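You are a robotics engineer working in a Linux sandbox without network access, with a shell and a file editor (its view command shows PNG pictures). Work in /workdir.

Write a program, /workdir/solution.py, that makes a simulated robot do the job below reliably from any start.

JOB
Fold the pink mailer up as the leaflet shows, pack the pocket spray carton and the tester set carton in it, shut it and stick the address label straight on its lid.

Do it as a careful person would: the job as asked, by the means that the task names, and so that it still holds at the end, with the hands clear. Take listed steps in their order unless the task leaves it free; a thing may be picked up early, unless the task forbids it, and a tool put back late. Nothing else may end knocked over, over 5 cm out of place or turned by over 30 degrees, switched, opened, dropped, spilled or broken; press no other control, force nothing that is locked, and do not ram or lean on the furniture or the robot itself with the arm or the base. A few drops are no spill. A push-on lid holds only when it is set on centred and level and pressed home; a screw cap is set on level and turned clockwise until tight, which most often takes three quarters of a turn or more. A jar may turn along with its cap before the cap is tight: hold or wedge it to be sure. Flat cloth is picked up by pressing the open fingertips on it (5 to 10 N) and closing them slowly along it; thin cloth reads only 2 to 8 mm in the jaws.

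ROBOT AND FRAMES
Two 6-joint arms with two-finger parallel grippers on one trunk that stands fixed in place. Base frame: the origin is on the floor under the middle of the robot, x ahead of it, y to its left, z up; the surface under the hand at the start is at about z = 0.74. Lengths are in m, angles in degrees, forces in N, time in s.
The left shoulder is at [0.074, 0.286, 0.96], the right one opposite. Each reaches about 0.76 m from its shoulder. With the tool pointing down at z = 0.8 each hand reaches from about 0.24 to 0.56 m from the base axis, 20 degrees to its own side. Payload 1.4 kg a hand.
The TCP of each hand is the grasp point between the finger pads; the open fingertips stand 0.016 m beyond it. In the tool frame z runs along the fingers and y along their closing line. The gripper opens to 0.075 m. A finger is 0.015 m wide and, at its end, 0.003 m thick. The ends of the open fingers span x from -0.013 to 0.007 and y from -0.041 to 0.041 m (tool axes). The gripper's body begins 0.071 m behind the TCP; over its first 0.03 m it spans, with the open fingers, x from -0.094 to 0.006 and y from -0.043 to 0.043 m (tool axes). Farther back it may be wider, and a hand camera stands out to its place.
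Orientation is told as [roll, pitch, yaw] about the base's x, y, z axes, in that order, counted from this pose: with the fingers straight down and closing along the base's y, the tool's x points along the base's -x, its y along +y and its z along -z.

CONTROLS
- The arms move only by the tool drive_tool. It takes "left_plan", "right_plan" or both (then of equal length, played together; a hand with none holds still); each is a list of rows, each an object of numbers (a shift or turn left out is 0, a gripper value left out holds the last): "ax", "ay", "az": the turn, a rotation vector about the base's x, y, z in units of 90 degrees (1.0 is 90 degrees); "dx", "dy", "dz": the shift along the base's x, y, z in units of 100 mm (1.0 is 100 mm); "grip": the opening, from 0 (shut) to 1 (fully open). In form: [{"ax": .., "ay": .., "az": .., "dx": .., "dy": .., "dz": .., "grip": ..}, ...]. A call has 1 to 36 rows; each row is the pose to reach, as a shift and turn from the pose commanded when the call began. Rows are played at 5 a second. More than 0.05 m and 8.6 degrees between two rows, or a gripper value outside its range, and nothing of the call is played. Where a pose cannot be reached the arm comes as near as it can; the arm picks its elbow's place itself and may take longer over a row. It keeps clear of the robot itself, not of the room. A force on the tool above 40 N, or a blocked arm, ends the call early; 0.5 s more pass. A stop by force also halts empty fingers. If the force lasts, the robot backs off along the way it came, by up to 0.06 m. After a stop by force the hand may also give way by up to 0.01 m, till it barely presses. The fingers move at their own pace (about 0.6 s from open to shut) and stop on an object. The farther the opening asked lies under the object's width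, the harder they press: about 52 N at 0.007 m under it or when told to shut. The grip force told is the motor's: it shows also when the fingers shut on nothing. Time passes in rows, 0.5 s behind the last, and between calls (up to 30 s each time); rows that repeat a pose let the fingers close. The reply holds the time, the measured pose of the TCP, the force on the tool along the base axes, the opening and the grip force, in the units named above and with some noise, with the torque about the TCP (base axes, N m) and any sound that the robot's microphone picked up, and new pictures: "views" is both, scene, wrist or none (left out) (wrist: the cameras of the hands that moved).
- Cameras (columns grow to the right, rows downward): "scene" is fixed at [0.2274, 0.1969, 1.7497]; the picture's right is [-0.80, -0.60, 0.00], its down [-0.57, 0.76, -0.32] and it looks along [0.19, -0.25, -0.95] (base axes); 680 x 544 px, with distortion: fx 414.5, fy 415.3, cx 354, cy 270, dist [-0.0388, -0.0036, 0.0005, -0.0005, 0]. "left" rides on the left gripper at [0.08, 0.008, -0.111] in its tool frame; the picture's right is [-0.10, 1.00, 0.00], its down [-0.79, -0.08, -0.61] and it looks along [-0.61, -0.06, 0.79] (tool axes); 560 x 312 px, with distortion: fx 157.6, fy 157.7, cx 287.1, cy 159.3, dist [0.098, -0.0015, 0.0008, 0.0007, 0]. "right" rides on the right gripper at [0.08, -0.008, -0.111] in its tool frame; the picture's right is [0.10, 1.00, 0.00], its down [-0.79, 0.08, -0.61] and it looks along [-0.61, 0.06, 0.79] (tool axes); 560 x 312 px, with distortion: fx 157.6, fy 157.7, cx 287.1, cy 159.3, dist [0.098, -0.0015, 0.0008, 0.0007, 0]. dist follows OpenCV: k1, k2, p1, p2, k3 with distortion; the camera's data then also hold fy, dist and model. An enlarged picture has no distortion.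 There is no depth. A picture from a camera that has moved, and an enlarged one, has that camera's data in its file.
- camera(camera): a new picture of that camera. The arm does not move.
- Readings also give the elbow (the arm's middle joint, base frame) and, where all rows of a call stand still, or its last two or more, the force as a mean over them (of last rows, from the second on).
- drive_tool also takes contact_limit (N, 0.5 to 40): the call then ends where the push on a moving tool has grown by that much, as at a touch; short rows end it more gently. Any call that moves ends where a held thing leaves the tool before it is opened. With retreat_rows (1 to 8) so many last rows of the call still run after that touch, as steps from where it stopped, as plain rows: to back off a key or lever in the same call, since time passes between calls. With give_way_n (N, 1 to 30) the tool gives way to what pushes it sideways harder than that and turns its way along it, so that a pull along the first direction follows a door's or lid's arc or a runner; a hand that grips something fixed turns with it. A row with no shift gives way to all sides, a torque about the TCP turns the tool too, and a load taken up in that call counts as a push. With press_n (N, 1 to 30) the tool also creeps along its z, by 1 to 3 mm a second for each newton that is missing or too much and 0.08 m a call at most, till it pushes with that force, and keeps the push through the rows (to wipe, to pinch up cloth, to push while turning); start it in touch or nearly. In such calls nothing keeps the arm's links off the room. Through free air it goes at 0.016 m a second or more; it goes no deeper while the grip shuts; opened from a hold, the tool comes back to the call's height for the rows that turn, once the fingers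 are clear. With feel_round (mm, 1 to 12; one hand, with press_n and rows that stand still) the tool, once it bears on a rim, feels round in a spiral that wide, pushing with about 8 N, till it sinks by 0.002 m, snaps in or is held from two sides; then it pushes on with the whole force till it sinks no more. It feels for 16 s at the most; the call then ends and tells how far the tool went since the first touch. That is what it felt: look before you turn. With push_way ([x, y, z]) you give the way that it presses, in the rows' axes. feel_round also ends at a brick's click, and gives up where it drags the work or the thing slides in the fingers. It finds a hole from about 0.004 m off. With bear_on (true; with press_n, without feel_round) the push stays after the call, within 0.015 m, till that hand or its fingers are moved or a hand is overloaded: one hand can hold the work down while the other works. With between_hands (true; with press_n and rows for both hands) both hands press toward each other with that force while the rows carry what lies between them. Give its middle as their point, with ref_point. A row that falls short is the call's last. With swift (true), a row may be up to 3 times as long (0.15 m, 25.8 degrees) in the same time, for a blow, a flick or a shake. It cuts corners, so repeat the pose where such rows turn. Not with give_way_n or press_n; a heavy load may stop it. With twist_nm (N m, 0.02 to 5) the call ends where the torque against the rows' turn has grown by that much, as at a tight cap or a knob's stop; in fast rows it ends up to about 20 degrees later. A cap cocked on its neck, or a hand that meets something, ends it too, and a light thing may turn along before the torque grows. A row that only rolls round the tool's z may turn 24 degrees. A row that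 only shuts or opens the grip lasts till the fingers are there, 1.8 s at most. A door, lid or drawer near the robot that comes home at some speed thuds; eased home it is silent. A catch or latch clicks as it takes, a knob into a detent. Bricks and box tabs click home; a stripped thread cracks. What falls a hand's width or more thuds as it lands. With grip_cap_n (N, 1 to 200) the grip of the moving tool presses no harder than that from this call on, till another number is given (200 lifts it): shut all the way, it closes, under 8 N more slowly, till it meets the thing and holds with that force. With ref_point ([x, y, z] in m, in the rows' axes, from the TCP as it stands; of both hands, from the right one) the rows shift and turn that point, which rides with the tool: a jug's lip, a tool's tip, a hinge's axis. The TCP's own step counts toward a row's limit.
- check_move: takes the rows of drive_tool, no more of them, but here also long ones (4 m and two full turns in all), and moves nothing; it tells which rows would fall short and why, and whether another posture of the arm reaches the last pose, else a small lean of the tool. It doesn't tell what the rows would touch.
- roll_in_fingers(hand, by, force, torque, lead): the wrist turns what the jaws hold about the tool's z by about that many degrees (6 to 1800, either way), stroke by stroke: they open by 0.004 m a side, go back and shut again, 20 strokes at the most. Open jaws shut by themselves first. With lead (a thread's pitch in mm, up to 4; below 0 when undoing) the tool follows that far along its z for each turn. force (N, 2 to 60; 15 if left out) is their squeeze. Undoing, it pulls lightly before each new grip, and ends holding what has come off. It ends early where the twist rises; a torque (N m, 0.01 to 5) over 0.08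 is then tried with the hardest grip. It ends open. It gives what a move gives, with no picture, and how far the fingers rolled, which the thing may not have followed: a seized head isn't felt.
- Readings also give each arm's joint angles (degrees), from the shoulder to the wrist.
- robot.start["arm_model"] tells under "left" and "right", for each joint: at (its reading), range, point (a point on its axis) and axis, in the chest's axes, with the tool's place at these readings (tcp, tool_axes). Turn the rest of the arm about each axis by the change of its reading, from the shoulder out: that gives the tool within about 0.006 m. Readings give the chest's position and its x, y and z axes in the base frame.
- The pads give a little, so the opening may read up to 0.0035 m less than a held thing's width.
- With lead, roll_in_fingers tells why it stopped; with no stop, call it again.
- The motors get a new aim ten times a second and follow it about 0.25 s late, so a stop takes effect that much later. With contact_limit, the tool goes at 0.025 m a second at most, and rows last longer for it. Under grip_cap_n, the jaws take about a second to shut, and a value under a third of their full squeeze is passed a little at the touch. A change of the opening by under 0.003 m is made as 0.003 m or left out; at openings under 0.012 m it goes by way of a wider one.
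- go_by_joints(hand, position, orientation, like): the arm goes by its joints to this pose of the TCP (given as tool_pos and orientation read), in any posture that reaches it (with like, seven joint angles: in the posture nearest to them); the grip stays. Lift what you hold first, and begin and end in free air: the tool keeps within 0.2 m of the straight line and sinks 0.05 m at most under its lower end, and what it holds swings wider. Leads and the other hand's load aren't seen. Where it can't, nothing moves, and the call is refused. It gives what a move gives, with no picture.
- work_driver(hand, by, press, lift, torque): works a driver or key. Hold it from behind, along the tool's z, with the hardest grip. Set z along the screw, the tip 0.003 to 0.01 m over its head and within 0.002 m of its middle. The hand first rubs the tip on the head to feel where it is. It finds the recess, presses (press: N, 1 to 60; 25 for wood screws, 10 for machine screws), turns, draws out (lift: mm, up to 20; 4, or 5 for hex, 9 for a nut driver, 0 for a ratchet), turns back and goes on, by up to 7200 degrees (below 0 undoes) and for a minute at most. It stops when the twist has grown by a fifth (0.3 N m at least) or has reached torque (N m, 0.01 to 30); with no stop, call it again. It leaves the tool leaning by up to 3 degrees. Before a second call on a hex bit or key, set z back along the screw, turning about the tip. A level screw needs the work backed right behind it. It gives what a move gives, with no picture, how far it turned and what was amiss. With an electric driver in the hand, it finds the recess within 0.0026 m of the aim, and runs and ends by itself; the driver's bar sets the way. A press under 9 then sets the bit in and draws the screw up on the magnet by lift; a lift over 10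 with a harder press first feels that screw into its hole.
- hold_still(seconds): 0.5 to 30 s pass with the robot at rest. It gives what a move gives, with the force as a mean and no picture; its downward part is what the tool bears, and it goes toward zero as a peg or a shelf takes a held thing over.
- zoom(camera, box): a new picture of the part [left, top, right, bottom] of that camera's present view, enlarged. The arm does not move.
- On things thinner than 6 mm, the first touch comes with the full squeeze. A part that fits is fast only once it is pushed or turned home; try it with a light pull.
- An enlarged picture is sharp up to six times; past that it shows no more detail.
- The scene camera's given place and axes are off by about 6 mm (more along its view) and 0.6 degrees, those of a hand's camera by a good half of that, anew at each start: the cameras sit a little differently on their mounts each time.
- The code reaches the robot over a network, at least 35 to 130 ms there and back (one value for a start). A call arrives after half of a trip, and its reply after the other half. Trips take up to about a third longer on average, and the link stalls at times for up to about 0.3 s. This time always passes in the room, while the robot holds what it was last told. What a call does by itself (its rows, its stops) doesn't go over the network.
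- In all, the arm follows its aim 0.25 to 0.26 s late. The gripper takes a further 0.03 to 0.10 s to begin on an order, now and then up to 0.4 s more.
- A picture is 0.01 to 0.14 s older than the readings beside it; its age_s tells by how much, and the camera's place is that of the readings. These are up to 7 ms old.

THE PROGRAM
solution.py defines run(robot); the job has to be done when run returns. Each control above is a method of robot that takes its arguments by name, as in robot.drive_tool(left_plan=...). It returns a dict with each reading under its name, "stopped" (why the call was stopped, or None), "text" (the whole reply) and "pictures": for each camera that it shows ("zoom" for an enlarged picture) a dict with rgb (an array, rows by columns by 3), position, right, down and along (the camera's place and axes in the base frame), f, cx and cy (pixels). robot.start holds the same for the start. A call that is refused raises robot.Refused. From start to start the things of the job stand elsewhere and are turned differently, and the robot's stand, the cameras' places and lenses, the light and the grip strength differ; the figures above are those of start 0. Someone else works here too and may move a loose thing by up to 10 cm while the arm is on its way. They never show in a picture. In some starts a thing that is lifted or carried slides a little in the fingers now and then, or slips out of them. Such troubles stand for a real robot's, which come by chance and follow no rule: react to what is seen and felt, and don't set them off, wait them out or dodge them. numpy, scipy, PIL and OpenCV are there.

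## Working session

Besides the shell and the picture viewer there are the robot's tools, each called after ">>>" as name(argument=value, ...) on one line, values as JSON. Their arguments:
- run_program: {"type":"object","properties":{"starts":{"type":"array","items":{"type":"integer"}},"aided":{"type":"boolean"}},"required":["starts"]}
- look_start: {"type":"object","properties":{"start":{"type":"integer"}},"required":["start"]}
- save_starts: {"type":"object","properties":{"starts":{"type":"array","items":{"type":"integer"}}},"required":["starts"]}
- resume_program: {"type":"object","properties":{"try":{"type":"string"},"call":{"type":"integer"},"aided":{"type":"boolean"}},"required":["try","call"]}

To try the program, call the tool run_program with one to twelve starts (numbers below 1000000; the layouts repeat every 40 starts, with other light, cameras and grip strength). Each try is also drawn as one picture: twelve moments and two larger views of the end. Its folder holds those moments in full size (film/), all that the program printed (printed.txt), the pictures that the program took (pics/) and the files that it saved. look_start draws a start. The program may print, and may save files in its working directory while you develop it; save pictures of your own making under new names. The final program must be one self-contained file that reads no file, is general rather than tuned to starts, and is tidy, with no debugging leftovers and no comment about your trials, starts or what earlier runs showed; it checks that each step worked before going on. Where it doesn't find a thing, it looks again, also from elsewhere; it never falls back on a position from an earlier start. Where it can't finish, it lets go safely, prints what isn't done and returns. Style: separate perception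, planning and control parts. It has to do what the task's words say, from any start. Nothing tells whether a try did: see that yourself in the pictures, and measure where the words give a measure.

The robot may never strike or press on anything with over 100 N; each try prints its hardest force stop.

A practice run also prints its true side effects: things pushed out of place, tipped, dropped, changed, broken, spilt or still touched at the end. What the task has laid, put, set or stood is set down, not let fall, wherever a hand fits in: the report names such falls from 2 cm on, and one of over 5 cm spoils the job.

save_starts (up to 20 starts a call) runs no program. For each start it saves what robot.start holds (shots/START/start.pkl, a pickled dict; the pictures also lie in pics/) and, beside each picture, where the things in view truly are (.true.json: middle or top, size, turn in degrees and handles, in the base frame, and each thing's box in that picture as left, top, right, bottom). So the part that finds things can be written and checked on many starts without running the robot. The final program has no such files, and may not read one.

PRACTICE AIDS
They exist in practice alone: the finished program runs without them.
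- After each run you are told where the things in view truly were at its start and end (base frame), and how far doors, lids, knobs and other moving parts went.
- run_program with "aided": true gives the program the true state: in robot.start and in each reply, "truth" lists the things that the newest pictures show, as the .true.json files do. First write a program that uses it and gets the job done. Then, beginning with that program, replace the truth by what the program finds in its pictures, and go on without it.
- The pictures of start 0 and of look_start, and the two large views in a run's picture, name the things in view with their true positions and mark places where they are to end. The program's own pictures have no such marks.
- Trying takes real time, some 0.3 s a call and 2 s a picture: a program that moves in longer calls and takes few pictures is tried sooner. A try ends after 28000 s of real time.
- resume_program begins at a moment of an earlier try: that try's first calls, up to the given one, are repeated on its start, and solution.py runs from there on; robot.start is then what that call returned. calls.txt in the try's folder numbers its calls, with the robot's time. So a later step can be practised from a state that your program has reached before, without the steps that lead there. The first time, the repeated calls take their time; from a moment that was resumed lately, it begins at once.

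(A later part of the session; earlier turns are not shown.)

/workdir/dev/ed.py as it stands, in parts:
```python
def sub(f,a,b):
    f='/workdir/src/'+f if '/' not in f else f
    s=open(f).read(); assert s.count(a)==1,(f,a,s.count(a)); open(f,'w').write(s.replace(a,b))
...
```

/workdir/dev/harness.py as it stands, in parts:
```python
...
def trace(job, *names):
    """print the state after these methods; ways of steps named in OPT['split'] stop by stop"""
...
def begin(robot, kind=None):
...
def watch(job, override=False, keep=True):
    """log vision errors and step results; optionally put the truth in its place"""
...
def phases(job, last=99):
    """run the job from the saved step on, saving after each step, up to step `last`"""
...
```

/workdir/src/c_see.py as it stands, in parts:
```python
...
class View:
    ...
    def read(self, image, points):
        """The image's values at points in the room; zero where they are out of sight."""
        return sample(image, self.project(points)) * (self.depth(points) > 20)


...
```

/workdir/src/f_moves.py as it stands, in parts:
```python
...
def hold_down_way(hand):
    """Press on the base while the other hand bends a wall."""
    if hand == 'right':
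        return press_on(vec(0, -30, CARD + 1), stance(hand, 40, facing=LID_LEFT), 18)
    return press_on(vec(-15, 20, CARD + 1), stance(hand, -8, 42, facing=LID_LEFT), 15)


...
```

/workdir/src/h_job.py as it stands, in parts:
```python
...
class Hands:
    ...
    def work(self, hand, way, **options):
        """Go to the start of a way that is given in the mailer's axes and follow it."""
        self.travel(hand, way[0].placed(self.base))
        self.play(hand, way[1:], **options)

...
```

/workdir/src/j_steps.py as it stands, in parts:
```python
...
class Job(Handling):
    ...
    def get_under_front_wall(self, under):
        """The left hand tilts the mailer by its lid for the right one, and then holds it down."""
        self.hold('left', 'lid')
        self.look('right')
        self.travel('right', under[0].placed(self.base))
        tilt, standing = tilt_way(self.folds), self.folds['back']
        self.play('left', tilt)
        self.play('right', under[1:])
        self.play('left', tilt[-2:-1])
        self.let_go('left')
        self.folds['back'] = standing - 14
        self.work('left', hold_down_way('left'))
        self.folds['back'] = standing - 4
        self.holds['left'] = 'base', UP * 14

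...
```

```bash
cd /workdir; cat src/e_plan.py; cat dev/harness.py 2>/dev/null | head -150; ls dev
```

```text
# ============================================================== planning: room to move

MARGIN = 22.0
GUARD_BALL = (-44, 0, -75, 58)
RESTING_JOINTS = [(-40, 5, 98, 72, 90, 0), (-100, 5, 104, 66, 90, 0), (-100, 30, 71, 74, 90, 0)]


class Block:
    """A box in the room; `frame` is at its middle."""

    def __init__(self, frame, size):
        self.frame, self.size = frame, vec(*size)

    @classmethod
    def standing(cls, place, size):
        return cls(place @ pose(UP * size[2] / 2), size)

    def distance(self, points):
        beyond = abs(apply(inverse(self.frame), points)) - self.size / 2
        return np.linalg.norm(np.maximum(beyond, 0), axis=-1) + np.minimum(beyond.max(-1), 0)


TABLE_TOP = Block(pose((500, 0, TABLE - 200)), (3000, 3000, 400))
TRUNK = Block(pose((0, 0, 660)), (320, 1200, 390))


def mailer_blocks(base, folds):
    blocks = []
    for name, frame in panel_frames(base, folds).items():
        low, high = PANELS[name].outline.min(0), PANELS[name].outline.max(0)
        blocks.append(Block(frame @ pose((low + high) / 2), high - low + UP * CARD))
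    return blocks


def thing_block(name, place):
    """A carton's block, or for the label that of its feeder."""
    if name == 'label':
        return Block.standing(place @ pose((0, FEEDER_BEHIND_LABEL, -FEEDER[2])), FEEDER)
    return Block.standing(place, CARTONS[name])


class Room:
    """What one arm must keep clear of: blocks, the other arm, the trunk and, if given, a table's edges."""

    def __init__(self, hand, on_hand, blocks, other=None, table=None):
        self.hand, self.blocks, self.other, self.table = hand, blocks, other, table
        self.on_hand = np.vstack([GUARD_BALL, on_hand])

    def clearances(self, tools):
        """For each pose of a stack, the distance to each thing; the trunk comes last."""
        centres, radii = arm_balls(self.hand, tools, self.on_hand)
        found = [(block.distance(centres[:, 1:]) - radii[1:]).min(1) for block in self.blocks]
        if self.other:
            spans = np.linalg.norm(centres[:, :, None] - self.other[0][0], axis=-1)
            found.append((spans - radii[:, None] - self.other[1]).min((1, 2)))
        if self.table:
            found.append(self.table.inset(apply(tools, TIP)) / 2)
        found.append((TRUNK.distance(centres) - radii).min(1))
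        return np.stack(found, 1)


def by_joints(hand, corners):
    """Tool poses close together on straight lines in joint space through the corners."""
    joints = [corners[0]]
    for start, end in zip(corners, corners[1:]):
        tips = apply(tool_pose(hand, [start, end]), TIP)
        count = int(max(abs(end - start).max() / 6.5, np.linalg.norm(tips[1] - tips[0]) / 32)) + 1
        joints += list(np.linspace(start, end, count + 1)[1:])
    return tool_pose(hand, joints)


def ways_out(hand, tool, height):
    """Joint-space corners of a few ways from a pose up to a height over the table."""
    tip, ways = apply(tool, TIP), []
    for aside in (vec(0, 0, 0), tool[:3, 2] * -60, vec(-70, 0, 0), vec(-20, SIDE[hand] * 100, 0)):
        rise = max(0.0, TABLE + height - tip[2] - aside[2])
        shifts = [aside + UP * rise * part for part in np.linspace(0, 1, int(rise / 55) + 2)]
        joints = joints_for(hand, np.array([pose(shift) @ tool for shift in shifts]))
        corners = [joints_for(hand, tool), *within_range(joints, 5)]
        ways.append([corner for k, corner in enumerate(corners)
                     if k == 0 or abs(corner - corners[k - 1]).max() > 0.01])
    return ways


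def plan_travel(room, start, goal):
    """Paths of tool poses from start to goal, the clear and short ones first."""
    hand, options = room.hand, []
    ends = room.clearances(np.array([start, goal]))
    for height in (0, 60, 110, 180, 260):
        for out in ways_out(hand, start, height):
            for back in ways_out(hand, goal, height):
                path = by_joints(hand, out + back[::-1])
                steps = np.linalg.norm(np.diff(apply(path, [TIP, WRIST]), axis=0), axis=2).max(1)
                gone = np.append(0, np.cumsum(steps))[:, None]
                needed = np.minimum(np.minimum(ends[0] + gone / 6, ends[1] + (gone[-1] - gone) / 6),
                                    MARGIN) - 3
                lacks = np.maximum(needed - room.clearances(path), 0).max(0)
                lack = lacks.max() + 3 * lacks[-1]
                options.append((lack * 200 + gone[-1, 0], lack, path[1:]))
        if sum(lack == 0 for _, lack, _ in options) >= 3:
            break
    return [path for _, _, path in sorted(options, key=lambda option: option[0])]


def plan_rest(hand, eye):
    """A pose for the idle arm in which it hides little of the table from a camera at `eye`."""
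    rays = np.array([unit(spot - eye) for spot in level_grid((230, -280), (560, 300), 40, TABLE).reshape(-1, 3)])

    def hidden(tool):
        centres, radii = whole_arm_balls(hand, tool, hand_balls(FULL_GAP))
        return (np.linalg.norm(np.cross(centres - eye, rays[:, None]), axis=2) < radii).any(1).mean()

    tools = tool_pose(hand, RESTING_JOINTS)
    return tools[np.argmin([hidden(tool) + 0.1 * k for k, tool in enumerate(tools)])]


import pickle, time, sys
np.set_printoptions(precision=1, suppress=True, linewidth=220)
OUT = []; LAST = {}; KNOWN = {}; SEEN = {}; OPT = dict(split=(), quiet=False)
NAMES = {'pink mailer ' + k: v for k, v in {'front wall': 'front', 'back wall': 'back', 'lid': 'lid', 'tuck flap': 'tuck', **{f'{s} {a}': b + m for s, m in (('left', '-'), ('right', '+')) for a, b in (('front ear', 'front ear'), ('back ear', 'back ear'), ('outer wall', 'outer'), ('wall top', 'top'), ('inner wall', 'inner'), ('lid wing', 'wing'))}}.items()}
SHORT = {'front': 'F', 'back': 'B', 'lid': 'L', 'tuck': 'T', **{a + m: b + m for m in '+-' for a, b in (('front ear', 'fe'), ('back ear', 'be'), ('outer', 'o'), ('top', 't'), ('inner', 'i'), ('wing', 'w'))}}
def log(line, show=False):
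    open('log.txt', 'a').write(line + '\n')
    if show or OPT.get('verbose'): print(line)
def note(*a):
    print(*[round(float(x), 2) if isinstance(x, (float, np.floating)) else x for x in a])
def absorb(t):
    if t is None: return
    LAST['truth'] = t = t['things'] if isinstance(t, dict) else t
    SEEN.update({x['name']: x for x in t}); KNOWN.update({NAMES[x['name']]: x['now'] for x in t if x['name'] in NAMES})
def angles(every=False):
    was = LAST.setdefault('shown', {}); o = []
    for k, v in sorted(KNOWN.items()):
        if abs(v - was.get(k, 0)) >= 1.5 or (every and abs(v) > 1.5): o.append(f'{SHORT[k]}={v:.0f}'); was[k] = v
    return ' '.join(o)
def true_place(name):
    t = SEEN[name]; return LAST.get('gauge', np.eye(4)) @ flat_pose(t['centre'][0] * 1000, t['centre'][1] * 1000, t['yaw'])
def true_base(): return true_place('pink mailer')
class Spy:
    def __init__(s, robot): s.robot = robot; s.start = robot.start; s.Refused = robot.Refused; s.n = 0; absorb(robot.start.get('truth'))
    def __getattr__(s, name):
        def call(**kw):
            r = getattr(s.robot, name)(**kw); s.n += 1
            absorb(r.get('truth') or None)
            if 'time_s' in r: LAST['t'] = r['time_s']
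            ex = [l for l in r['text'].split('\n') if l and not l.startswith(('left_', 'right_', 'chest', 'time_s', 'left joints', 'right joints', 'truth', 'stops so far'))]
            if r.get('stopped'): OUT.append(f'!!STOP@{s.n + (STATE["call"] if STATE else 0)}(' + r['stopped'][:70] + ')')
            elif name == 'check_move':
                if 'short' in r['text']: OUT.append('check(' + r['text'][r['text'].find('(') + 1:][:40] + f' {missed_by(r["text"])})'); open('checks.txt', 'a').write(r['text'] + '\n')
            elif ex and name not in ('camera', 'zoom'): OUT.append('!(' + ';'.join(e.replace('out of reach, approached as far as the arm can', 'short')[:70] for e in ex) + ')')
            return r
        return call
def st(job, tag, *hands):
    aided = LAST.get('truth') is not None
    if aided: [job.rig.robot.camera(camera=c) for c in (*hands[:1], 'scene')]
    base = np.eye(4) if job.base is None else job.base; inv = inverse(base); out = ''
    def I(v): return '[' + ' '.join(str(int(round(x))) for x in v) + ']'
    for h in hands:
        a = job.rig[h]; out += f' {h[0]}{I(apply(inv, a.tip))} lag{I(inv[:3,:3] @ a.lag)} F{I(inv[:3,:3] @ a.load)} g{a.gap:.0f}'
    if aided and 'pink mailer' in SEEN and job.base is not None:
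        m = SEEN['pink mailer']; out += f' box{I(apply(inv, true_base()[:3, 3] + UP * (m["centre"][2] * 1000 - 741)))}y{wrap(yaw_of(true_base()) - yaw_of(base)):.0f}' + (f't{m["tilt"]}' if m['tilt'] else '')
    print(f'{tag}:{out} {angles()}')
def save(job, name):
    r = job.rig
    d = dict(arms={h: dict(sag=r[h].sag, offsets=r[h].offsets, mount=r[h].mount, command=r[h].command, aim=(r[h].aim.tool, r[h].aim.gap, r[h].aim.push)) for h in HANDS},
             known=KNOWN, seen=SEEN, scene_error=r.scene_error, scene_place=r.scene_place, call=r.robot.n + (STATE['call'] if STATE else 0),
             heard='click' * ('click' in r.heard), gains=r.gains, table=job.table and vars(job.table),
             job={k: v for k, v in job.__dict__.items() if k not in ('rig', 'survey', 'scene', 'table', 'overviews', 'label_grip') and not callable(v)})
    if job.label_grip: g = job.label_grip; d['grip'] = (g.slope, g.askew, g.flip)
    pickle.dump(d, open(name + '.pkl', 'wb')); log(f"[{name} {d['call']}]")
def trace(job, *names):
    """print the state after these methods; ways of steps named in OPT['split'] stop by stop"""
    for name in names:
        def wrapped(*a, _f=getattr(job, name), _n=name, **k):
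            hands = [h for h in a[:1] if isinstance(h, str) and h in HANDS]
            if _n == 'let_go' and a[0] not in job.holds: return
            try: return _f(*a, **k)
            finally: st(job, ' '.join([_n] + [x for x in a[1:] if isinstance(x, str)]), *hands)
        setattr(job, name, wrapped)
def slowly(job, hand, way, marks=None, tag=''):
    job.travel(hand, way[0].placed(job.base))
    for k, s in enumerate(way[1:], 1):
        job.play(hand, [s])
        if (marks is None and s.rest) or (marks and k in marks) or k == len(way) - 1: st(job, f'{tag}{k}', hand)
def begin(robot, kind=None):
    spy = Spy(robot)
    if STATE:
        spy.start = dict(spy.hold_still(seconds=0.5)); spy.start['pictures'] = {'scene': spy.camera(camera='scene')['pictures']['scene']}
    job = (kind or globals().get('Job', Eyes))(spy)
    if STATE:
        for h in HANDS: job.rig[h].__dict__.update(STATE['arms'][h]); job.rig[h].aim = Stop(*job.rig[h].aim)
        job.rig.scene_error = STATE['scene_error']; job.rig.gains = STATE['gains']; job.rig.heard = STATE.get('heard', ''); job.__dict__.update(STATE['job']); job.overviews = []
        if 'grip' in STATE: job.label_grip = LabelGrip(*STATE['grip'])
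        if STATE['table']: job.table = Table.__new__(Table); job.table.__dict__.update(STATE['table'])
        KNOWN.update(STATE.get('known', {})); SEEN.update(STATE.get('seen', {}))
        LAST['gauge'] = getattr(job, 'gauge', np.eye(4)); angles()
    job.scene = job.rig.placed('scene', spy.start['pictures']['scene'])
    return job
SNAPS = []
def snap(job, cam='scene', size=150, box=None):
    if cam == 'scene': v = job.rig.view('scene', job.scene.box_round(apply(job.base, [(a * size, b * size, c) for a in (-1, 1) for b in (-1, 1) for c in (0, 100)])))
    else: v = job.rig.view(cam, box)
    h = 270; SNAPS.append(cv2.resize(v.rgb, (v.rgb.shape[1] * h // v.rgb.shape[0], h), interpolation=cv2.INTER_AREA))
    rows, row = [], []
    for im in SNAPS:
        if sum(i.shape[1] for i in row) + im.shape[1] > 1100: rows.append(row); row = []
        row.append(im)
    rows = [np.hstack(r) for r in rows + [row]]; w = max(r.shape[1] for r in rows)
    cv2.imwrite('snaps.png', np.vstack([np.pad(r, ((0, 0), (0, w - r.shape[1]), (0, 0))) for r in rows])[..., ::-1])
    return v
def set_gauge(job):
    job.rig.view('scene'); LAST['gauge'] = np.eye(4); job.gauge = LAST['gauge'] = job.base @ inverse(true_base())
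TRUE_NAMES = dict(spray='pocket spray carton', tester='tester set carton', label='address label')
def cheat(job):
    job.rig.view('scene'); job.base = true_base(); job.folds.update(KNOWN)
def errors(job):
    for k, n in TRUE_NAMES.items():
        if k in job.places and n in SEEN: t = true_place(n); print(k, job.places[k][:2, 3], 'err', (job.places[k] - t)[:2, 3], round(wrap(yaw_of(job.places[k]) - yaw_of(t), 180 + 180 * (k == 'label'))), end='; ')
    print()

def P(b): return f'({b[0,3]:.0f},{b[1,3]:.0f},{yaw_of(b):.0f})'
def verr(job, names=()):
    if LAST.get('truth') is None or 'pink mailer' not in SEEN: return ''
    e = inverse(true_base()) @ job.base
    return f'<{e[0,3]:.0f},{e[1,3]:.0f},{yaw_of(e):.0f}' + ''.join(f' {SHORT[k]}{v:.0f}/{KNOWN[k]:.0f}' for k, v in job.folds.items() if k in KNOWN and (k in names or abs(v - KNOWN[k]) > (14 if k[:3] in ('top', 'inn') else 8))) + '>'
def watch(job, override=False, keep=True):
    """log vision errors and step results; optionally put the truth in its place"""
    aided = LAST.get('truth') is not None; last = []; out = OUT; G = globals()
    def calls(): return job.rig.robot.n + (STATE['call'] if STATE else 0)
    def flush(show=False):
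        o = []
        for x in out:
            x = x.replace("the arm would meet the robot's bo", 'BO').replace('the arm would meet the other arm', 'OTHER')
            key = re.sub(r'row \d+', '', x)[:22]
            if not (o and x[:1] in 'c!' and key == o[-1][0]): o.append((key, x))
        log(' '.join(x for _, x in o), show); out.clear()
    def wrap_method(name, f): g = getattr(job, name); setattr(job, name, lambda *a, **k: f(g, *a, **k))
    def mview(g, *a, **k):
        v = g(*a, **k); last[:] = [v]; LAST['before'] = (job.base, dict(job.folds)); return v
    def dump(tag, v=None, **more):
        v = v or (last and last[0])
        if aided: job.rig.robot.camera(camera='scene')
        if not (keep and v): return
        pickle.dump(dict(tag=tag, rgb=v.rgb, frame=v.frame, focal=v.focal, centre=v.centre, dist=v.distortion, clear=v.clear, hand=v.hand, gains=job.rig.gains[v.hand or 'scene'], before=LAST.get('before'),
                         got=(job.base, dict(job.folds)), base=true_base() if aided else job.base, folds=dict(KNOWN), **more), open(f'view{calls():04d}.pkl', 'wb'))
    def look(g, hand):
        try: r = g(hand)
        except Failure as e: out.append('LOST'); dump(('look',)); raise
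        dump(('look',)); out.append(hand[0] + verr(job))
        if override: job.base = true_base(); job.folds.update(KNOWN)
        return MAILER, job.base, job.folds
    def measure(g, hand, creases, angles, *a):
        g(hand, creases, angles, *a); dump(('measure', creases, angles)); out.append('m' + (verr(job, creases[:1]) or f'{job.folds[creases[0]]:.0f}'))
        if override: job.base = true_base(); job.folds.update(KNOWN)
    def thing_error(name, place):
        if aided and TRUE_NAMES[name] in SEEN:
            e = inverse(true_place(TRUE_NAMES[name])) @ place; out.append(f'{name[:2]}<{e[0,3]:.0f},{e[1,3]:.0f},{wrap(yaw_of(e), 180):.0f}>')
    def look_at(g, name): r = g(name); thing_error(name, r[1]); return r
    def look_at_lid(g): r = g(); thing_error('label', r[1]); out.append('on' + P(inverse(job.base) @ r[1])); return r
    def find_things(g):
        g()
        for n in SHAPES: thing_error(n, job.places[n])
    def stand_clear(g):
        if sys.exc_info()[0] is Failure:
dry.py
e1.py
e2.py
ed.py
env.py
harness.py
lay.py
lg.py
lib0.py
mk.py
mont.py
off.py
rect.py
state.py
vb.py
vb2.py
vb3.py
x1.py
x2.py
x3.py
x4.py
x5.py
x6.py
x7.py
```

```bash
cd /workdir; sed -n 150,220p dev/harness.py; cat runs/099_start6/printed.txt | cut -c1-250 | tail -30; cat dev/mk.py
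```

```text
        if sys.exc_info()[0] is Failure:
            out.append(f'CLEAR@{calls()}({sys.exc_info()[1]})')
            if OPT.get('snap_fail', True) and len(SNAPS) < 12 and job.base is not None: snap(job)
        g()
    def insist(g, step, *a, **k):
        def logged(*a):
            tag = ' '.join([step.__name__] + [x[0] if x in HANDS else x for x in a if isinstance(x, str)])
            try: r = step(*a)
            except Failure as e:
                out.insert(0, f'FAIL {tag}: {e}'); out.append(angles()); flush(True)
                if OPT.get('stop'): snap(job); raise SystemExit
                raise
            if step.__name__ == 'calibrate' and aided: set_gauge(job)
            out.insert(0, tag + (P(job.base) if step.__name__ in ('lay_out_blank', 'bring') else '')); out.append(angles()); flush(); return r
        return g(logged, *a, **k)
    for n, f in dict(mailer_view=mview, look=look, measure=measure, look_at=look_at, look_at_lid=look_at_lid, find_things=find_things, insist=insist, stand_clear=stand_clear).items(): wrap_method(n, f)
    moved = G['was_moved']
    def was_moved(views, shape, base, folds={}):
        r = moved(views, shape, base, folds)
        if r: out.append('MOVED'); dump(('moved', shape.colour), views[0], place=base)
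        return r and not override
    G['was_moved'] = was_moved
    return out
def verdict(job):
    if LAST.get('truth') is None: return
    for c in ('left', 'right', 'scene'): job.rig.robot.camera(camera=c)
    inv = inverse(true_base()); o = f't={LAST["t"]:.0f} ' + ' '.join(f'{SHORT[k]}{v:.0f}' for k, v in sorted(KNOWN.items()) if abs(v - 90) > 4 and k[:4] != 'wing')
    for k, n in TRUE_NAMES.items():
        if n in SEEN: o += f' {k[:2]}{P(inv @ true_place(n))}z{SEEN[n]["centre"][2] * 1000 - 740:.0f}'
    log('END ' + o, True)
PHASES = ['get_ready', 'fold_walls', 'fold_sides', 'pack_cartons', 'shut', 'label']
def phases(job, last=99):
    """run the job from the saved step on, saving after each step, up to step `last`"""
    count = [0, 0]; job.done = getattr(job, 'done', 0); insist = job.insist
    def counted(step, *a, **k):
        if count[1]: return insist(step, *a, **k)
        count[0] += 1
        if count[0] <= job.done: return
        if count[0] > last: raise SystemExit
        if count[0] == job.done + 1 and count[0] > 16 and STATE and STATE['job']['done'] == job.done: job.folds = dict(keep)
        count[1] = 1; insist(step, *a, **k); count[1] = 0; job.done = count[0]
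        if count[0] >= 3 and OPT.get('save', True): save(job, f's{count[0]}')
    job.insist = counted; keep = dict(job.folds)
    if job.done: job.find_things = lambda: None
    try:
        for p in PHASES: getattr(job, p)()
    except Failure as e: log(f'GAVE UP in step {count[0]}: {e}', True)
    except SystemExit: return
    job.stand_clear(); verdict(job)
FAIL raise_front_wall: the front wall does not stand l<0,-0,-0> r<-3,3,-1 B78/88> !!STOP@192(stopped in row 10 (left hand): the arm was blocked; the commanded pose) CLEAR@192(a hand was stopped on its way) m<41,-29,-2 B64/89 F40/1> B=89 be+=-7 be-=-8
Traceback (most recent call last):
  File "solution.py", line 2700, in run
    job.look(hand); job.scoop_side_flap(hand); job.rig.view('left'); st(job, 'scooped', hand, 'left')
    ~~~~~~~~^^^^^^
  File "solution.py", line 2619, in <lambda>
    def wrap_method(name, f): g = getattr(job, name); setattr(job, name, lambda *a, **k: f(g, *a, **k))
                                                                                         ~^^^^^^^^^^^^
  File "solution.py", line 2629, in look
    try: r = g(hand)
             ~^^^^^^
  File "solution.py", line 2027, in look
    require(self.spot_mailer(views) and self.spot_mailer([self.mailer_view(hand)]),
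    ~~~~~~~^^^^^^^^^^^^^^^^^^^^^^^^^^^^^^^^^^^^^^^^^^^^^^^^^^^^^^^^^^^^^^^^^^^^^^^^
  File "solution.py", line 30, in require
    raise Failure(complaint)
<run_path>.Failure: the mailer is not where it was
"""mk.py experiment.py [run/state]: build a practice solution.py"""
import sys, glob, pickle, base64
src = ''.join(open(f).read() for f in sorted(glob.glob('/workdir/src/*.py')))
src += open('/workdir/dev/harness.py').read()
if len(sys.argv) > 2:
    raw = open(f'/workdir/runs/{sys.argv[2]}.pkl', 'rb').read(); print('resume at call', pickle.loads(raw)['call'])
    src += f'import base64\nSTATE = pickle.loads(base64.b64decode({base64.b64encode(raw)!r}))\n'
else: src += 'STATE = None\n'
src += open(sys.argv[1]).read()
compile(src, 'solution.py', 'exec'); open('/workdir/solution.py', 'w').write(src)
```

```bash
cd /workdir; cat src/g_ctrl.py; cat src/f_places.py
```

```text
# ============================================================== control

ROWS_PER_SECOND = 5
ROWS_PER_CALL = 36
JOINT_STIFFNESS = vec(80, 80, 80, 10, 10, 10)
JOINT_FRICTION = vec(0.3, 0.5, 0.35, 0.25, 0.15, 0.08)
UNSEEN_GIVE = 0.1
MOST_GIVE = 15
MOST_LAG = 102
TURN_SPEED = 36
SHORTFALL = 0.035
NO_BALLS = np.zeros((0, 4))


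def missed_by(text):
    return max(map(float, re.findall(r'short by ([\d.]+) m', text)), default=0)


class Arm:
    """One arm: what its motors read, what it was told, and how far both are from the truth."""

    def __init__(self, hand):
        self.hand = hand
        self.offsets = np.zeros(6)
        self.mount = np.zeros(6)
        self.sag = np.zeros(6)
        self.cargo = NO_BALLS
        self.reading = self.gap = self.command = self.aim = None

    def balls(self, gap):
        """The balls in tool axes that fill the hand and what it carries."""
        return np.vstack([hand_balls(gap), self.cargo])

    def update(self, reply):
        hand = self.hand
        angles = Rotation.from_euler('xyz', reply[hand + '_orientation'], degrees=True)
        self.reading = pose(vec(*reply[hand + '_tool_pos']) * 1000, angles.as_matrix() @ DOWN)
        self.gap = reply[hand + '_finger_gap'] * 1000

    def relax(self):
        """Take the measured pose as the commanded one, as the robot does after a stop."""
        self.command = self.reading
        self.aim = Stop(self.tool, self.aim.gap if self.aim else min(self.gap, FULL_GAP))

    def recalibrate(self, offsets, mount):
        self.offsets, self.mount = offsets, mount
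        self.aim = Stop(self.shifted(self.command, offsets - self.sag), self.aim.gap)

    def learn_sag(self, rate=0.6):
        """In free air, what the joints lag behind their aim is made up for from now on."""
        if joint_room(self.hand, self.reading) > 2:
            self.sag = np.clip(self.sag + rate * self.give, -2, 2)

    def shifted(self, tool, offsets):
        joints = joints_for(self.hand, tool)
        return tool_pose(self.hand, joints + offsets) @ inverse(tool_pose(self.hand, joints)) @ tool

    @property
    def give(self):
        """How far the joints lie behind their command because of a load."""
        return joints_for(self.hand, self.command) - joints_for(self.hand, self.reading) - self.sag

    @property
    def tool(self):
        return self.shifted(self.reading, self.offsets - UNSEEN_GIVE * self.give)

    @property
    def tip(self):
        return apply(self.tool, TIP)

    @property
    def lag(self):
        """How far the fingertips are from where they were sent."""
        return apply(self.aim.tool, TIP) - self.tip

    @property
    def load(self):
        """The force that the fingertips exert, from how far the soft joints give way."""
        torques = JOINT_STIFFNESS * np.radians(self.give)
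        slopes = tip_slopes(self.hand, joints_for(self.hand, self.reading)) / JOINT_FRICTION
        return np.linalg.lstsq(slopes.T, torques / JOINT_FRICTION, rcond=None)[0]

    def push_for(self, shift):
        """The added force that moves the fingertips by `shift` under an unchanged load."""
        slopes = tip_slopes(self.hand, joints_for(self.hand, self.reading))
        return np.linalg.solve(slopes / JOINT_STIFFNESS @ slopes.T, shift / 1000)

    def command_for(self, stop):
        joints, give = joints_for(self.hand, stop.tool), 0
        if stop.push.any():
            slopes = tip_slopes(self.hand, joints)
            give = np.degrees(stop.push @ slopes / JOINT_STIFFNESS) * (1 + UNSEEN_GIVE)
            lag = 1000 * np.linalg.norm(slopes @ np.radians(give))
            give /= max(1, np.linalg.norm(give) / MOST_GIVE, lag / MOST_LAG)
        return self.shifted(stop.tool, nearest_in_range(self.hand, joints + give + self.sag - self.offsets) - joints)

    def legs(self, stops, least=None):
        """For each stop, the stops that lead there, one for each row and no fewer than `least` says."""
        here, legs = self.aim, []
        for stop, fewest in zip(stops, least or [1] * len(stops)):
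            rows = []
            there = stop.but(tool=here.tool if stop.tool is None else stop.tool,
                             gap=here.gap if stop.gap is None else stop.gap)
            start, end = apply(here.tool, TIP), apply(there.tool, TIP)
            swing = turn_of(there.tool[:3, :3] @ here.tool[:3, :3].T)
            first, last = self.command_for(here), self.command_for(there)
            count = int(np.ceil(max(
                ROWS_PER_SECOND * np.linalg.norm(end - start) / there.speed,
                ROWS_PER_SECOND * np.linalg.norm(swing) / TURN_SPEED,
                np.linalg.norm(there.push - here.push) / 3,
                np.linalg.norm((last - first)[:3, 3]) / 42,
                np.linalg.norm(turn_of(last[:3, :3] @ first[:3, :3].T)) / 7.8, fewest) - 0.01))
            for part in np.arange(1, count + 1) / count:
                rows.append(Stop(
                    tip_at(start + (end - start) * part, turn(swing * part) @ here.tool[:3, :3]),
                    here.gap + (there.gap - here.gap) * part,
                    here.push + (there.push - here.push) * part))
            legs.append(rows + rows[-1:] * round(there.rest * ROWS_PER_SECOND))
            here = there
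        return legs

    def plan(self, rows):
        """The rows as drive_tool takes them."""
        keys = ('dx', 'dy', 'dz', 'ax', 'ay', 'az', 'grip')
        plan, swing = [], vec(0, 0, 0)
        for row in rows:
            command = self.command_for(row)
            before, swing = swing, turn_of(command[:3, :3] @ self.command[:3, :3].T)
            if np.linalg.norm(swing - before) > 180:
                swing = swing - 360 * unit(swing)
            values = *(command - self.command)[:3, 3] / 100, *swing / 90, np.clip(row.gap / FULL_GAP, 0, 1)
            plan.append(dict(zip(keys, map(float, values))))
        return plan


class Rig:
    """Both arms and the cameras, in true millimetres."""

    def __init__(self, robot):
        self.robot = robot
        self.arms = {hand: Arm(hand) for hand in HANDS}
        self.scene_place = vec(*robot.start['pictures']['scene']['position']) * 1000
        self.scene_error = np.eye(4)
        self.gains = {camera: white_balance(picture['rgb'])
                      for camera, picture in robot.start['pictures'].items()}
        self.heard = ''
        self.take(robot.start)
        for arm in self.arms.values():
            arm.relax()

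    def __getitem__(self, hand):
        return self.arms[hand]

    def take(self, reply):
        for hand, arm in self.arms.items():
            if hand + '_tool_pos' in reply:
                arm.update(reply)
        self.heard += reply['text']
        return reply

    def move(self, ways, in_step=False, resumes=6, **options):
        """Play each hand's stops, `in_step` stop by stop; False if that was cut short."""
        least = None
        if in_step:
            least = [max(map(len, pair)) for pair in zip(*(self[hand].legs(ways[hand]) for hand in HANDS))]
        rows = {hand: sum(self[hand].legs(stops, least), []) for hand, stops in ways.items()}
        count = max(map(len, rows.values()))
        rows = {hand: way + way[-1:] * (count - len(way)) for hand, way in rows.items()}
        for first in range(0, count, ROWS_PER_CALL):
            plans = {hand + '_plan': self[hand].plan(way[first:first + ROWS_PER_CALL])
                     for hand, way in rows.items()}
            try:
                reply = self.take(self.robot.drive_tool(**plans, **options))
            except self.robot.Refused:
                return False
            text, stopped = reply['text'], reply['stopped']
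            cut = re.search(r'(?:stopped in|the arm can:) row (\d+)', stopped or text)
            played = min(count, first + (int(cut[1]) if cut else ROWS_PER_CALL))
            for hand, way in rows.items():
                self[hand].aim, self[hand].command = way[played - 1], self[hand].command_for(way[played - 1])
            if cut or stopped:
                rest = {hand: rows.get(hand, [])[played:] or [arm.aim] for hand, arm in self.arms.items()}
                for hand, arm in self.arms.items():
                    if stopped or hand + ' hand out of reach' in text:
                        arm.relax()
                short = missed_by(text)
                if not stopped and played == count:
                    return short < SHORTFALL
                harmless = 'held thing left' in stopped if stopped else short < SHORTFALL
                return harmless and resumes > 0 and self.move(rest, resumes=resumes - 1, **options)
        return True

    def would_miss(self, hand, stops):
        """By how many metres the robot would keep the hand from these stops."""
        picked = stops[::-(len(stops) // ROWS_PER_CALL + 1)][::-1]
        try:
            text = self.robot.check_move(**{hand + '_plan': self[hand].plan(picked)})['text']
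        except self.robot.Refused:
            return 0.001
        return max(0.001, missed_by(text)) if 'fall short' in text else 0

    def view(self, camera, box=None):
        """A new picture, placed where its camera truly is as far as that is known."""
        if box is None:
            picture = self.robot.camera(camera=camera)['pictures'][camera]
        else:
            picture = self.robot.zoom(camera=camera, box=[int(b) for b in box])['pictures']['zoom']
        return self.placed(camera, picture)

    def placed(self, camera, picture):
        view = View(picture, self.gains[camera])
        if camera == 'scene':
            view.frame = self.scene_error @ view.told
        else:
            arm = self[camera]
            view.hand, view.reading, view.gap = camera, arm.reading, arm.gap
            view.frame = camera_place(view, arm.tool, arm.mount)
        for hand, arm in self.arms.items():
            view.hide_behind(*whole_arm_balls(hand, arm.tool, arm.balls(arm.gap)))
        return view

    def place_again(self, view):
        """Put an earlier picture where the newest calibration says that it was taken."""
        if view.hand:
            arm = self[view.hand]
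            view.frame = camera_place(view, arm.shifted(view.reading, arm.offsets), arm.mount)
        else:
            view.frame = self.scene_error @ view.told


# ============================================================== planning: places on the table

FRONT_EARS_SPRUNG = {'front ear+': -15, 'front ear-': -15}
WALLS_UP = {'front': 88, 'back': 82, **FRONT_EARS_SPRUNG}
BASE_CORNERS = PANELS['base'].outline
BEST_SPOT = vec(400, -10)
HANDY_SPOT = vec(380, 280)


def side_folded(hand):
    return {name + MARK[hand]: 90 for name in ('front ear', 'back ear', 'outer', 'top', 'inner')}


TRAY = {'front': 90, 'back': 90, **side_folded('right'), **side_folded('left')}
SHUT = {**TRAY, 'lid': 90, 'tuck': 90, 'wing+': 90, 'wing-': 90}


def thinned(balls, cell=16):
    return balls[np.unique(np.round(balls / cell), axis=0, return_index=True)[1]]


def shortfall(have, want, unit_of_cost):
    return (np.maximum(want - have, 0) / unit_of_cost) ** 2


def candidate_places(facing):
    return np.array([flat_pose(x, y, facing + yaw) for yaw in (0, -8, 8, -16, 16)
                     for x in range(315, 511, 15) for y in range(-180, 181, 15)])


class Stage:
    """The room that the mailer in one state and the hands' ways on it take up, in its axes."""

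    def __init__(self, facing, folds, ways, carried=BASE_CORNERS):
        self.facing, self.carried, self.tools = facing, carried, {}
        card = MAILER.points('edge', np.eye(4), folds)
        self.card, self.hands = thinned(np.c_[card, np.zeros(len(card))]), np.zeros((0, 4))
        for hand, way in ways.items():
            self.tools[hand] = np.array([stop.tool for stop in way])
            for stop in way:
                balls = np.vstack([GUARD_BALL, hand_balls(stop.gap)])
                self.hands = np.vstack([self.hands, np.c_[apply(stop.tool, balls[:, :3]), balls[:, 3]]])
        self.hands = thinned(self.hands[self.hands[:, 2] - self.hands[:, 3] < 135])
        low = self.hands[(self.hands[:, 3] < GUARD_BALL[3]) & (self.hands[:, 2] - self.hands[:, 3] < 90)]
        self.balls = np.vstack([self.card, low])

    @staticmethod
    def clearance(block, bases, balls):
        return (block.distance(apply(bases, balls[:, :3])) - balls[:, 3]).min(-1, initial=500)

    def costs(self, bases, table, places):
        """How ill each of a stack of poses suits the stage, by cause."""
        costs = {'edge': shortfall(table.inset(apply(bases, self.carried)).min(-1), 12, 4),
                 'back': shortfall(self.clearance(table, bases, self.card), 20, 5),
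                 'trunk': shortfall(self.clearance(TRUNK, bases, self.hands), 28, 3)
                 + shortfall(self.clearance(TRUNK, bases, self.card), -15, 12)}
        for hand, tools in self.tools.items():
            costs[hand] = shortfall(joint_room(hand, bases[:, None] @ tools).min(-1), 12, 2.5)
        for name, place in places.items():
            near = shortfall(self.clearance(thing_block(name, place), bases, self.balls), 22, 5)
            costs[name] = np.minimum(near, 14) if name in CARTONS else near
        return costs

    def rating(self, bases, table, places):
        """All costs together, with that of lying far from the middle or turned aside."""
        askew = wrap(np.degrees(np.arctan2(bases[:, 1, 0], bases[:, 0, 0])) - self.facing)
        return (sum(self.costs(bases, table, places).values()) + (askew / 8) ** 2
                + (np.linalg.norm(bases[:, :2, 3] - BEST_SPOT, axis=1) / 70) ** 2)

    def best_place(self, table, places):
        bases = candidate_places(self.facing)
        return bases[self.rating(bases, table, places).argmin()]

    def swept(self, bases):
        """The balls in the room that are low enough to meet a carton."""
        low = self.balls[self.balls[:, 2] - self.balls[:, 3] < 28]
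        return thinned(np.c_[apply(bases, low[:, :3]).reshape(-1, 3), np.tile(low[:, 3], len(bases))], 10)


def side_stage(hand):
    """One hand folds the ears and the double wall on its side while the other holds the mailer."""
    holder, (scoop, lifts) = OTHER[hand], scoop_way(hand)
    holds = pinch_way(holder, 'front', WALLS_UP) + pinch_way(holder, 'lid', WALLS_UP) * (hand == 'right')
    return Stage(LID_AWAY, {**WALLS_UP, **(side_folded('right') if hand == 'left' else {})}, {
        holder: holds + [holds[-1].moved(UP * lifts[0])],
        hand: ear_way(hand, 'front') + ear_way(hand, 'back') + scoop + roll_way(hand) + click_way(hand)})


def wall_stage():
    under, bend = front_wall_way()
    left = (sum(prise_way(), []) + back_wall_way() + pinch_way('left', 'lid', WALLS_UP)
            + tilt_way(WALLS_UP) + hold_down_way('left') + pinch_way('left', 'front', WALLS_UP))
    return Stage(LID_LEFT, {}, {'left': left, 'right': hold_down_way('right') + under + bend},
                 np.vstack([BASE_CORNERS * (0.8, 1, 1), (0, TUCK_END + 5, 0)]))


def lid_stage(hand, grip=None):
    """Both hands fold the wings, `hand` shuts the lid and the right one lays the label."""
    ways = {each: pinch_way(each, 'tuck', TRAY) + wing_way(each) for each in HANDS}
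    ways[hand] += tuck_way(hand) + lid_way(hand, {'tuck': 42})
    if grip:
        ways['right'] += [stop.placed(LABEL_SPOT) for stop in grip.lay_way()]
    return Stage(LID_AWAY, TRAY, ways)


def plan_label(table, label, bases):
    """The grip that best takes the label and lays it on the mailer at one of these poses.

    Gives the grips with their costs at each pose."""
    options = []
    for flip in (-1, 1):
        for askew in range(-60, 61, 15):
            def taking(slope):
                grip = LabelGrip(slope, askew, flip)
                tools = label @ np.array([stop.tool for stop in grip.take_way() + grip.peel_way()])
                trunk = Room('right', hand_balls(40), []).clearances(tools).min()
                return (shortfall(joint_room('right', tools).min(), 10, 2.5) + shortfall(trunk, 15, 4)
                        + ((slope - 58) / 8) ** 2 + (askew / 25) ** 2), slope

            cost, slope = min(map(taking, range(40, 76, 5)))
            options.append((cost, LabelGrip(slope, askew, flip)))
    rated = []
    for cost, grip in sorted(options, key=lambda option: option[0])[:8]:
        stage = Stage(LID_AWAY, SHUT, {'right': [stop.placed(LABEL_SPOT) for stop in grip.lay_way()]})
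        rated.append((grip, cost + sum(stage.costs(bases, table, {'label': label}).values())))
    return rated


def plan_finish(table, label):
    """Which hand shuts the lid and how the label is gripped, so that one place suits both."""
    bases = candidate_places(LID_AWAY)
    shutting = {hand: lid_stage(hand).rating(bases, table, {'label': label}) + 2 * (hand == 'right')
                for hand in HANDS}
    options = [((shutting[hand] + costs).min(), hand, grip)
               for grip, costs in plan_label(table, label, bases) for hand in HANDS]
    return min(options, key=lambda option: option[0])[1:]


def plan_slide(stage, start, goal, table, places):
    """Poses on a way over the table from start to goal that keeps the stage clear of things."""
    swing = wrap(yaw_of(goal) - yaw_of(start))
    count = int(max(abs(swing) / 8, np.linalg.norm((goal - start)[:2, 3]) / 20)) + 7
    parts = np.linspace(0, 1, count)
    yaws = yaw_of(start) + swing * np.interp(range(count), (2, count - 3), (0, 1))
    line = start[:2, 3] + parts[:, None] * (goal - start)[:2, 3]
    asides = level_grid((-135, -135), (136, 136), 15, 0).reshape(-1, 3)[:, :2]
    moves = (np.linalg.norm(asides[:, None] - asides, axis=2) / 16) ** 2
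    total, came_from = np.where(asides.any(1), np.inf, 0), []
    for place, yaw in zip(line[1:], yaws[1:]):
        bases = np.repeat(flat_pose(*place, yaw)[None], len(asides), 0)
        bases[:, :2, 3] += asides
        came_from.append((total + moves).argmin(1))
        total = (total + moves).min(1) + sum(stage.costs(bases, table, places).values())
    chosen = [len(asides) // 2]
    for step in came_from[::-1]:
        chosen.insert(0, step[chosen[0]])
    way = line + asides[chosen]
    way[1:-1] = (way[:-2] + 2 * way[1:-1] + way[2:]) / 4
    return np.array([flat_pose(*place, yaw) for place, yaw in zip(way, yaws)])


def in_the_way(name, place, swept):
    return (thing_block(name, place).distance(swept[:, :3]) - swept[:, 3]).min() < 6


def plan_parking(room, name, table, places, swept):
    """A pose for a carton clear of what will be swept, from which it can be packed later."""
    outline = np.vstack([face.edge for face in SHAPES[name].faces.values()])[::4]
    spots = np.array([flat_pose(x, y, yaw) for x in range(200, 640, 15) for y in range(-150, 450, 15)
                      for yaw in range(0, 180, 30)])
    spots = spots[table.inset(apply(spots, outline)).min(1) > 0]
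    points = apply(spots, outline)
    spans, nearest = cKDTree(swept[:, :2]).query(points[..., :2], 3)
    clearance = (spans - swept[nearest, 3]).min((1, 2))
    clearance[cKDTree(swept[:, :2]).query(spots[:, :2, 3])[0] < 35] = -50
    for block in [table] + [thing_block(other, place) for other, place in places.items() if other != name]:
        clearance = np.minimum(clearance, block.distance(points).min(1) - 8)
    merit = (np.minimum(clearance, 20) + np.minimum(clearance, 50) / 5
             + np.minimum(table.inset(points).min(1), 30) / 3
             - np.linalg.norm(spots[:, :2, 3] - HANDY_SPOT, axis=1) / 40)
    box = packed_place(name, flat_pose(*BEST_SPOT, LID_AWAY))
    for spot in spots[np.argsort(-merit)[:150]]:
        if (plan_carry(room, name, places[name], spot)[0] > 0 and plan_carry(room, name, spot, box)[0] > 0):
            return spot
    raise Failure('there is no room to put a carton aside')


def plan_nudge(room, table, top):
    """A shift that takes a carton into the open near the arm, and the tool's axes for pressing on its top."""
    def merit(shift):
        path = top + np.linspace(0.3, 1, 4)[:, None] * shift
        clearance = min(table.inset(path).min(), *(block.distance(path).min() for block in room.blocks))
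        return min(clearance, 65) * 3 - np.linalg.norm((top + shift)[:2] - HANDY_SPOT)

    def ease(axes):
        tools = np.array([tip_at(top + step, axes) for step in (0, UP * 14, shift)])
        return min(12, joint_room('left', tools).min(), room.clearances(tools).min() - 5)

    shift = max((vec(*way, 0) for length in (40, 70, 100) for way in arc((0, 0), length, 0, 340, 18)), key=merit)
    return shift, max((lean('left', 0, forward, yaw) for forward in (15, 0, 30, -15, 45, 60)
                       for yaw in (0, -30, 30, -60)), key=ease)


def pressing_tools(hand, points):
    """Tool poses for pressing on points of the table; they tilt ahead to reach far ones."""
    far = np.linalg.norm((points - SHOULDER * (1, SIDE[hand], 1))[..., :2], axis=-1)
    poses = np.array([tip_at(vec(0, 0, 0), lean(hand, 22, forward)) for forward in range(31)])
    tools = poses[np.clip((far - 400) / 6, 0, 30).astype(int)]
    tools[..., :3, 3] += points
    return tools


def plan_drag(path, table, blocks):
    """Each hand's poses as it presses on the flat blank, for as much of a path as both can follow."""
    grid = level_grid((-180, -80), (181, 241), 20, CARD + 1).reshape(-1, 3)
    ring = np.c_[arc((0, 0), 24, 0, 315, 8), np.zeros(8)]
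    spots = grid[np.all([np.any([face.holds(grid + step + 0.01) for face in MAILER.faces.values()], 0)
                         for step in ring], 0)]
    points, tools, room = apply(path, spots), {}, {}
    for hand in HANDS:
        tools[hand] = pressing_tools(hand, points)
        clearances = Room(hand, hand_balls(0), blocks).clearances(tools[hand].reshape(-1, 4, 4))
        clearance = np.minimum(clearances.min(1), clearances[:, -1] - 25)
        room[hand] = np.min([joint_room(hand, tools[hand]) - 6, clearance.reshape(points.shape[:2]) / 2 - 6,
                             table.inset(points) / 2 - 8], 0)
    beside = points[:, :, None, 1] - points[:, None, :, 1]
    ease = np.minimum(np.minimum(room['left'][:, :, None], room['right'][:, None, :]), (beside - 90) / 4)
    ease = np.minimum.accumulate(ease, 0)
    span = np.linalg.norm(spots[:, None] - spots, axis=2)
    off_centre = np.linalg.norm((spots[:, None] + spots) / 2 - (0, 41, 0), axis=2)
    steps = (ease > 0).sum(0) * (span > 150)
    score = steps + np.minimum(span, 260) / 30 - off_centre / 60 + np.clip(ease[-1], 0, 10) / 10
    pair = np.unravel_index(np.where(steps > 2, score, -99).argmax(), score.shape)
    require(steps[pair] > 2, 'the blank lies out of reach')
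    return {hand: tools[hand][:steps[pair], spot] for hand, spot in zip(HANDS, pair)}


def plan_look(room, target, inward, forward=10, yaw=0):
    """A pose from which the hand's camera has a point in view, as near the given lean as there is room."""
    options = [(abs(more) / 15 + abs(ahead) / 10 + abs(distance - 115) / 25,
                lean(room.hand, inward + more, forward + ahead, yaw), distance)
               for more in (0, -15, 15, -30) for ahead in (0, -10, 12, 24) for distance in (115, 85, 150, 200)]
    tools = np.array([tip_at(target - rotation[:, 2] * distance, rotation) for _, rotation, distance in options])
    costs = (shortfall(room.clearances(tools).min(1), 22, 4) + shortfall(joint_room(room.hand, tools), 10, 2)
             + [option[0] for option in options])
    return tools[costs.argmin()]
```

View /workdir/runs/099_start6/snaps.png

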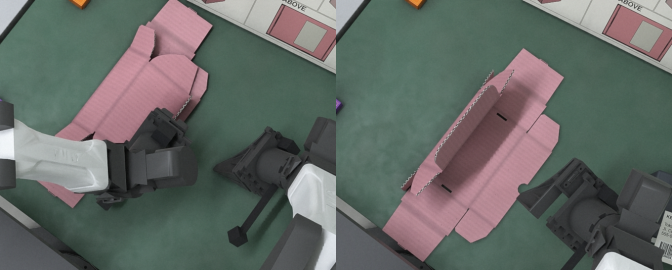

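```bash
cd /workdir; cat > /tmp/e.py <<'E'
exec(open('/workdir/dev/ed.py').read())
sub('j_steps.py', """        self.folds['back'] = standing - 14
        self.work('left', hold_down_way('left'))
""", """        self.folds['back'] = 88
        self.work('left', hold_down_way('left'))
""")
E
cat dev/ed.py; python /tmp/e.py
cat > dev/x2.py <<'E'
def run(robot):
    job = begin(robot); watch(job); OPT['stop'] = True; OPT['verbose'] = True; hand = 'right'
    trace(job, 'let_go', 'work')
    phases(job, 5)
    del job.let_go, job.work
    if job.done < 5: return
    phases(job, 10)
E
python dev/mk.py dev/x2.py 092_start6/s4
```

```text
def sub(f,a,b):
    f='/workdir/src/'+f if '/' not in f else f
    s=open(f).read(); assert s.count(a)==1,(f,a,s.count(a)); open(f,'w').write(s.replace(a,b))
def cut(f,a,b,new=''):
    """replace from marker a up to marker b (None: end of file)"""
    f='/workdir/src/'+f if '/' not in f else f
    s=open(f).read(); assert s.count(a)==1,(f,a,s.count(a)); i=s.index(a); j=len(s) if b is None else s.index(b,i+1)
    open(f,'w').write(s[:i]+new+s[j:])
def add(f,new): open('/workdir/src/'+f,'a').write(new)
resume at call 167
```

```bash
cd /workdir; cat > dev/x2.py <<'E'
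def run(robot):
    job = begin(robot); watch(job); OPT['stop'] = True; OPT['verbose'] = True
    trace(job, 'get_under_front_wall', 'scoop_side_flap', 'seat_tab')
    phases(job, 15)
E
python dev/mk.py dev/x2.py 092_start6/s4
```

```text
resume at call 167
```

>>> resume_program(try="092_start6", call=167, aided=true)

```text
start 6: the program ran to its end; ended at 518 s after 115 calls; force stops 0; side effects: order box lid is still touched; order box flap is still touched; picture: runs/100_start6/film.png
truly, at the start (base frame, m): pink mailer middle [0.34, 0.003, 0.741], turned -76.0 degrees; pocket spray carton middle [0.274, 0.252, 0.749], turned 51.0 degrees; pink mailer inside top [0.344, 0.004, 0.743], turned -76.0 degrees; tester set carton middle [0.448, 0.224, 0.748], turned 4.0 degrees; address label middle [0.449, -0.347, 0.815], turned -73.0 degrees; pink mailer left wall top middle [0.305, 0.147, 0.741], turned to 0.0 degrees (shut 90.0, open 0.0); pink mailer left inner wall middle [0.297, 0.177, 0.741], turned to 0.0 degrees (shut 90.0, open 0.0); pink mailer left outer wall middle [0.312, 0.116, 0.741], turned to -0.0 degrees (shut 90.0, open 0.0); pink mailer left front ear middle [0.238, 0.087, 0.741], turned to -0.0 degrees (shut 90.0, open 0.0); pink mailer left back ear middle [0.391, 0.125, 0.741], turned to 0.0 degrees (shut 90.0, open 0.0); pink mailer right front ear middle [0.289, -0.12, 0.741], turned to 0.0 degrees (shut 90.0, open 0.0); pink mailer front wall middle [0.263, -0.017, 0.741], turned to 0.0 degrees (shut 90.0, open 0.0); pink mailer left lid wing middle [0.472, 0.137, 0.741], turned to 0.0 degrees (shut 90.0, open 0.0); pink mailer right outer wall middle [0.368, -0.111, 0.741], turned to 0.0 degrees (shut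 90.0, open 0.0); pink mailer back wall middle [0.419, 0.022, 0.741], turned to -0.0 degrees (shut 90.0, open 0.0); pink mailer right wall top middle [0.376, -0.142, 0.741], turned to -0.0 degrees (shut 90.0, open 0.0)
truly, at the end (base frame, m): pink mailer middle [0.407, 0.089, 0.741], turned -92.0 degrees; pocket spray carton middle [0.265, 0.279, 0.749], turned -1.0 degrees; pink mailer inside top [0.411, 0.089, 0.742], turned -92.0 degrees; tester set carton middle [0.578, 0.274, 0.748], turned 0.0 degrees; address label middle [0.449, -0.347, 0.815], turned -73.0 degrees; pink mailer left lid wing middle [0.466, 0.186, 0.85], turned to 0.0 degrees (shut 90.0, open 0.0); pink mailer right inner wall middle [0.404, -0.009, 0.804], turned to 72.2 degrees (shut 90.0, open 0.0); pink mailer tuck flap middle [0.464, 0.087, 0.925], turned to 0.5 degrees (shut 90.0, open 0.0); pink mailer lid middle [0.463, 0.087, 0.85], turned to 3.2 degrees (shut 90.0, open 0.0); pink mailer right wall top middle [0.403, -0.035, 0.79], turned to 34.1 degrees (shut 90.0, open 0.0); pink mailer right lid wing middle [0.46, -0.012, 0.85], turned to 0.2 degrees (shut 90.0, open 0.0); pink mailer right front ear middle [0.37, 0.005, 0.773], turned to 88.6 degrees (shut 90.0, open 0.0); pink mailer right outer wall middle [0.404, -0.017, 0.764], turned to 51.6 degrees (shut 90.0, open 0.0); pink mailer right back ear middle [0.435, 0.002, 0.77], turned to 85.7 degrees (shut 90.0, open 0.0); pink mailer left back ear middle [0.464, 0.194, 0.769], turned to -0.9 degrees (shut 90.0, open 0.0); pink mailer back wall middle [0.46, 0.087, 0.771], turned to 86.1 degrees (shut 90.0, open 0.0)
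truly, parts that move: pink mailer left wall top turns from 90 (shut) to 0 (open) degrees: 0 at the start, -0.1 to 0 on the way, -0 at the end; pink mailer left inner wall turns from 90 (shut) to 0 (open) degrees: 0 at the start, 0 to 0 on the way, -0 at the end; pink mailer left outer wall turns from 90 (shut) to 0 (open) degrees: -0 at the start, -0 to 0.2 on the way, 0.1 at the end; pink mailer left front ear turns from 90 (shut) to 0 (open) degrees: -0 at the start, -0 to 0.7 on the way, 0.1 at the end; pink mailer left back ear turns from 90 (shut) to 0 (open) degrees: 0 at the start, -1 to 0 on the way, -0.9 at the end; pink mailer right front ear turns from 90 (shut) to 0 (open) degrees: 0 at the start, 0 to 155.6 on the way, 88.6 at the end; pink mailer front wall turns from 90 (shut) to 0 (open) degrees: 0 at the start, 0 to 133.9 on the way, 78.7 at the end; pink mailer left lid wing turns from 90 (shut) to 0 (open) degrees: 0 at the start, 0 to 0 on the way, 0 at the end
get_under_front_wall: box[-10 5 0]y-0 B=74 F=18
raise_front_wall l<0,-0,-0> r<-4,3,-1 B78/89> m<-1,0,0 F81/80> F=80
[s5 208]
bring l front(420,90,-90) l<-0,-0,0> F=90
[s6 220]
fold_ear r front r<-5,-2,0 F80/90> m<-5,-2,0 fe+90/92 F80/90> fe+=92
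[s7 232]
fold_ear r back l<-3,-3,-0> r<-4,-2,-0> m<-4,-1,0 be+90/86> B=88 be+=86 F=79 L=2
[s8 255]
scoop_side_flap: r[157 -11 64] lag[-3 -2 1] F[-1 0 0] g0 box[1 0 1]y1t1 i+=5 o+=41 t+=6
seat_tab: r[91 -47 84] lag[0 -1 2] F[0 -1 1] g24 box[6 -5 0]y-0 fe+=89 i+=72 o+=52 t+=34
FAIL roll_side_wall r: a side wall does not stay up r<-4,-1,0> !!STOP@268(stopped in row 28 (right hand): the held thing left the tool; the comm) m<-4,-1,-0 o+50/52 t+50/34 i+50/72> B=86
```

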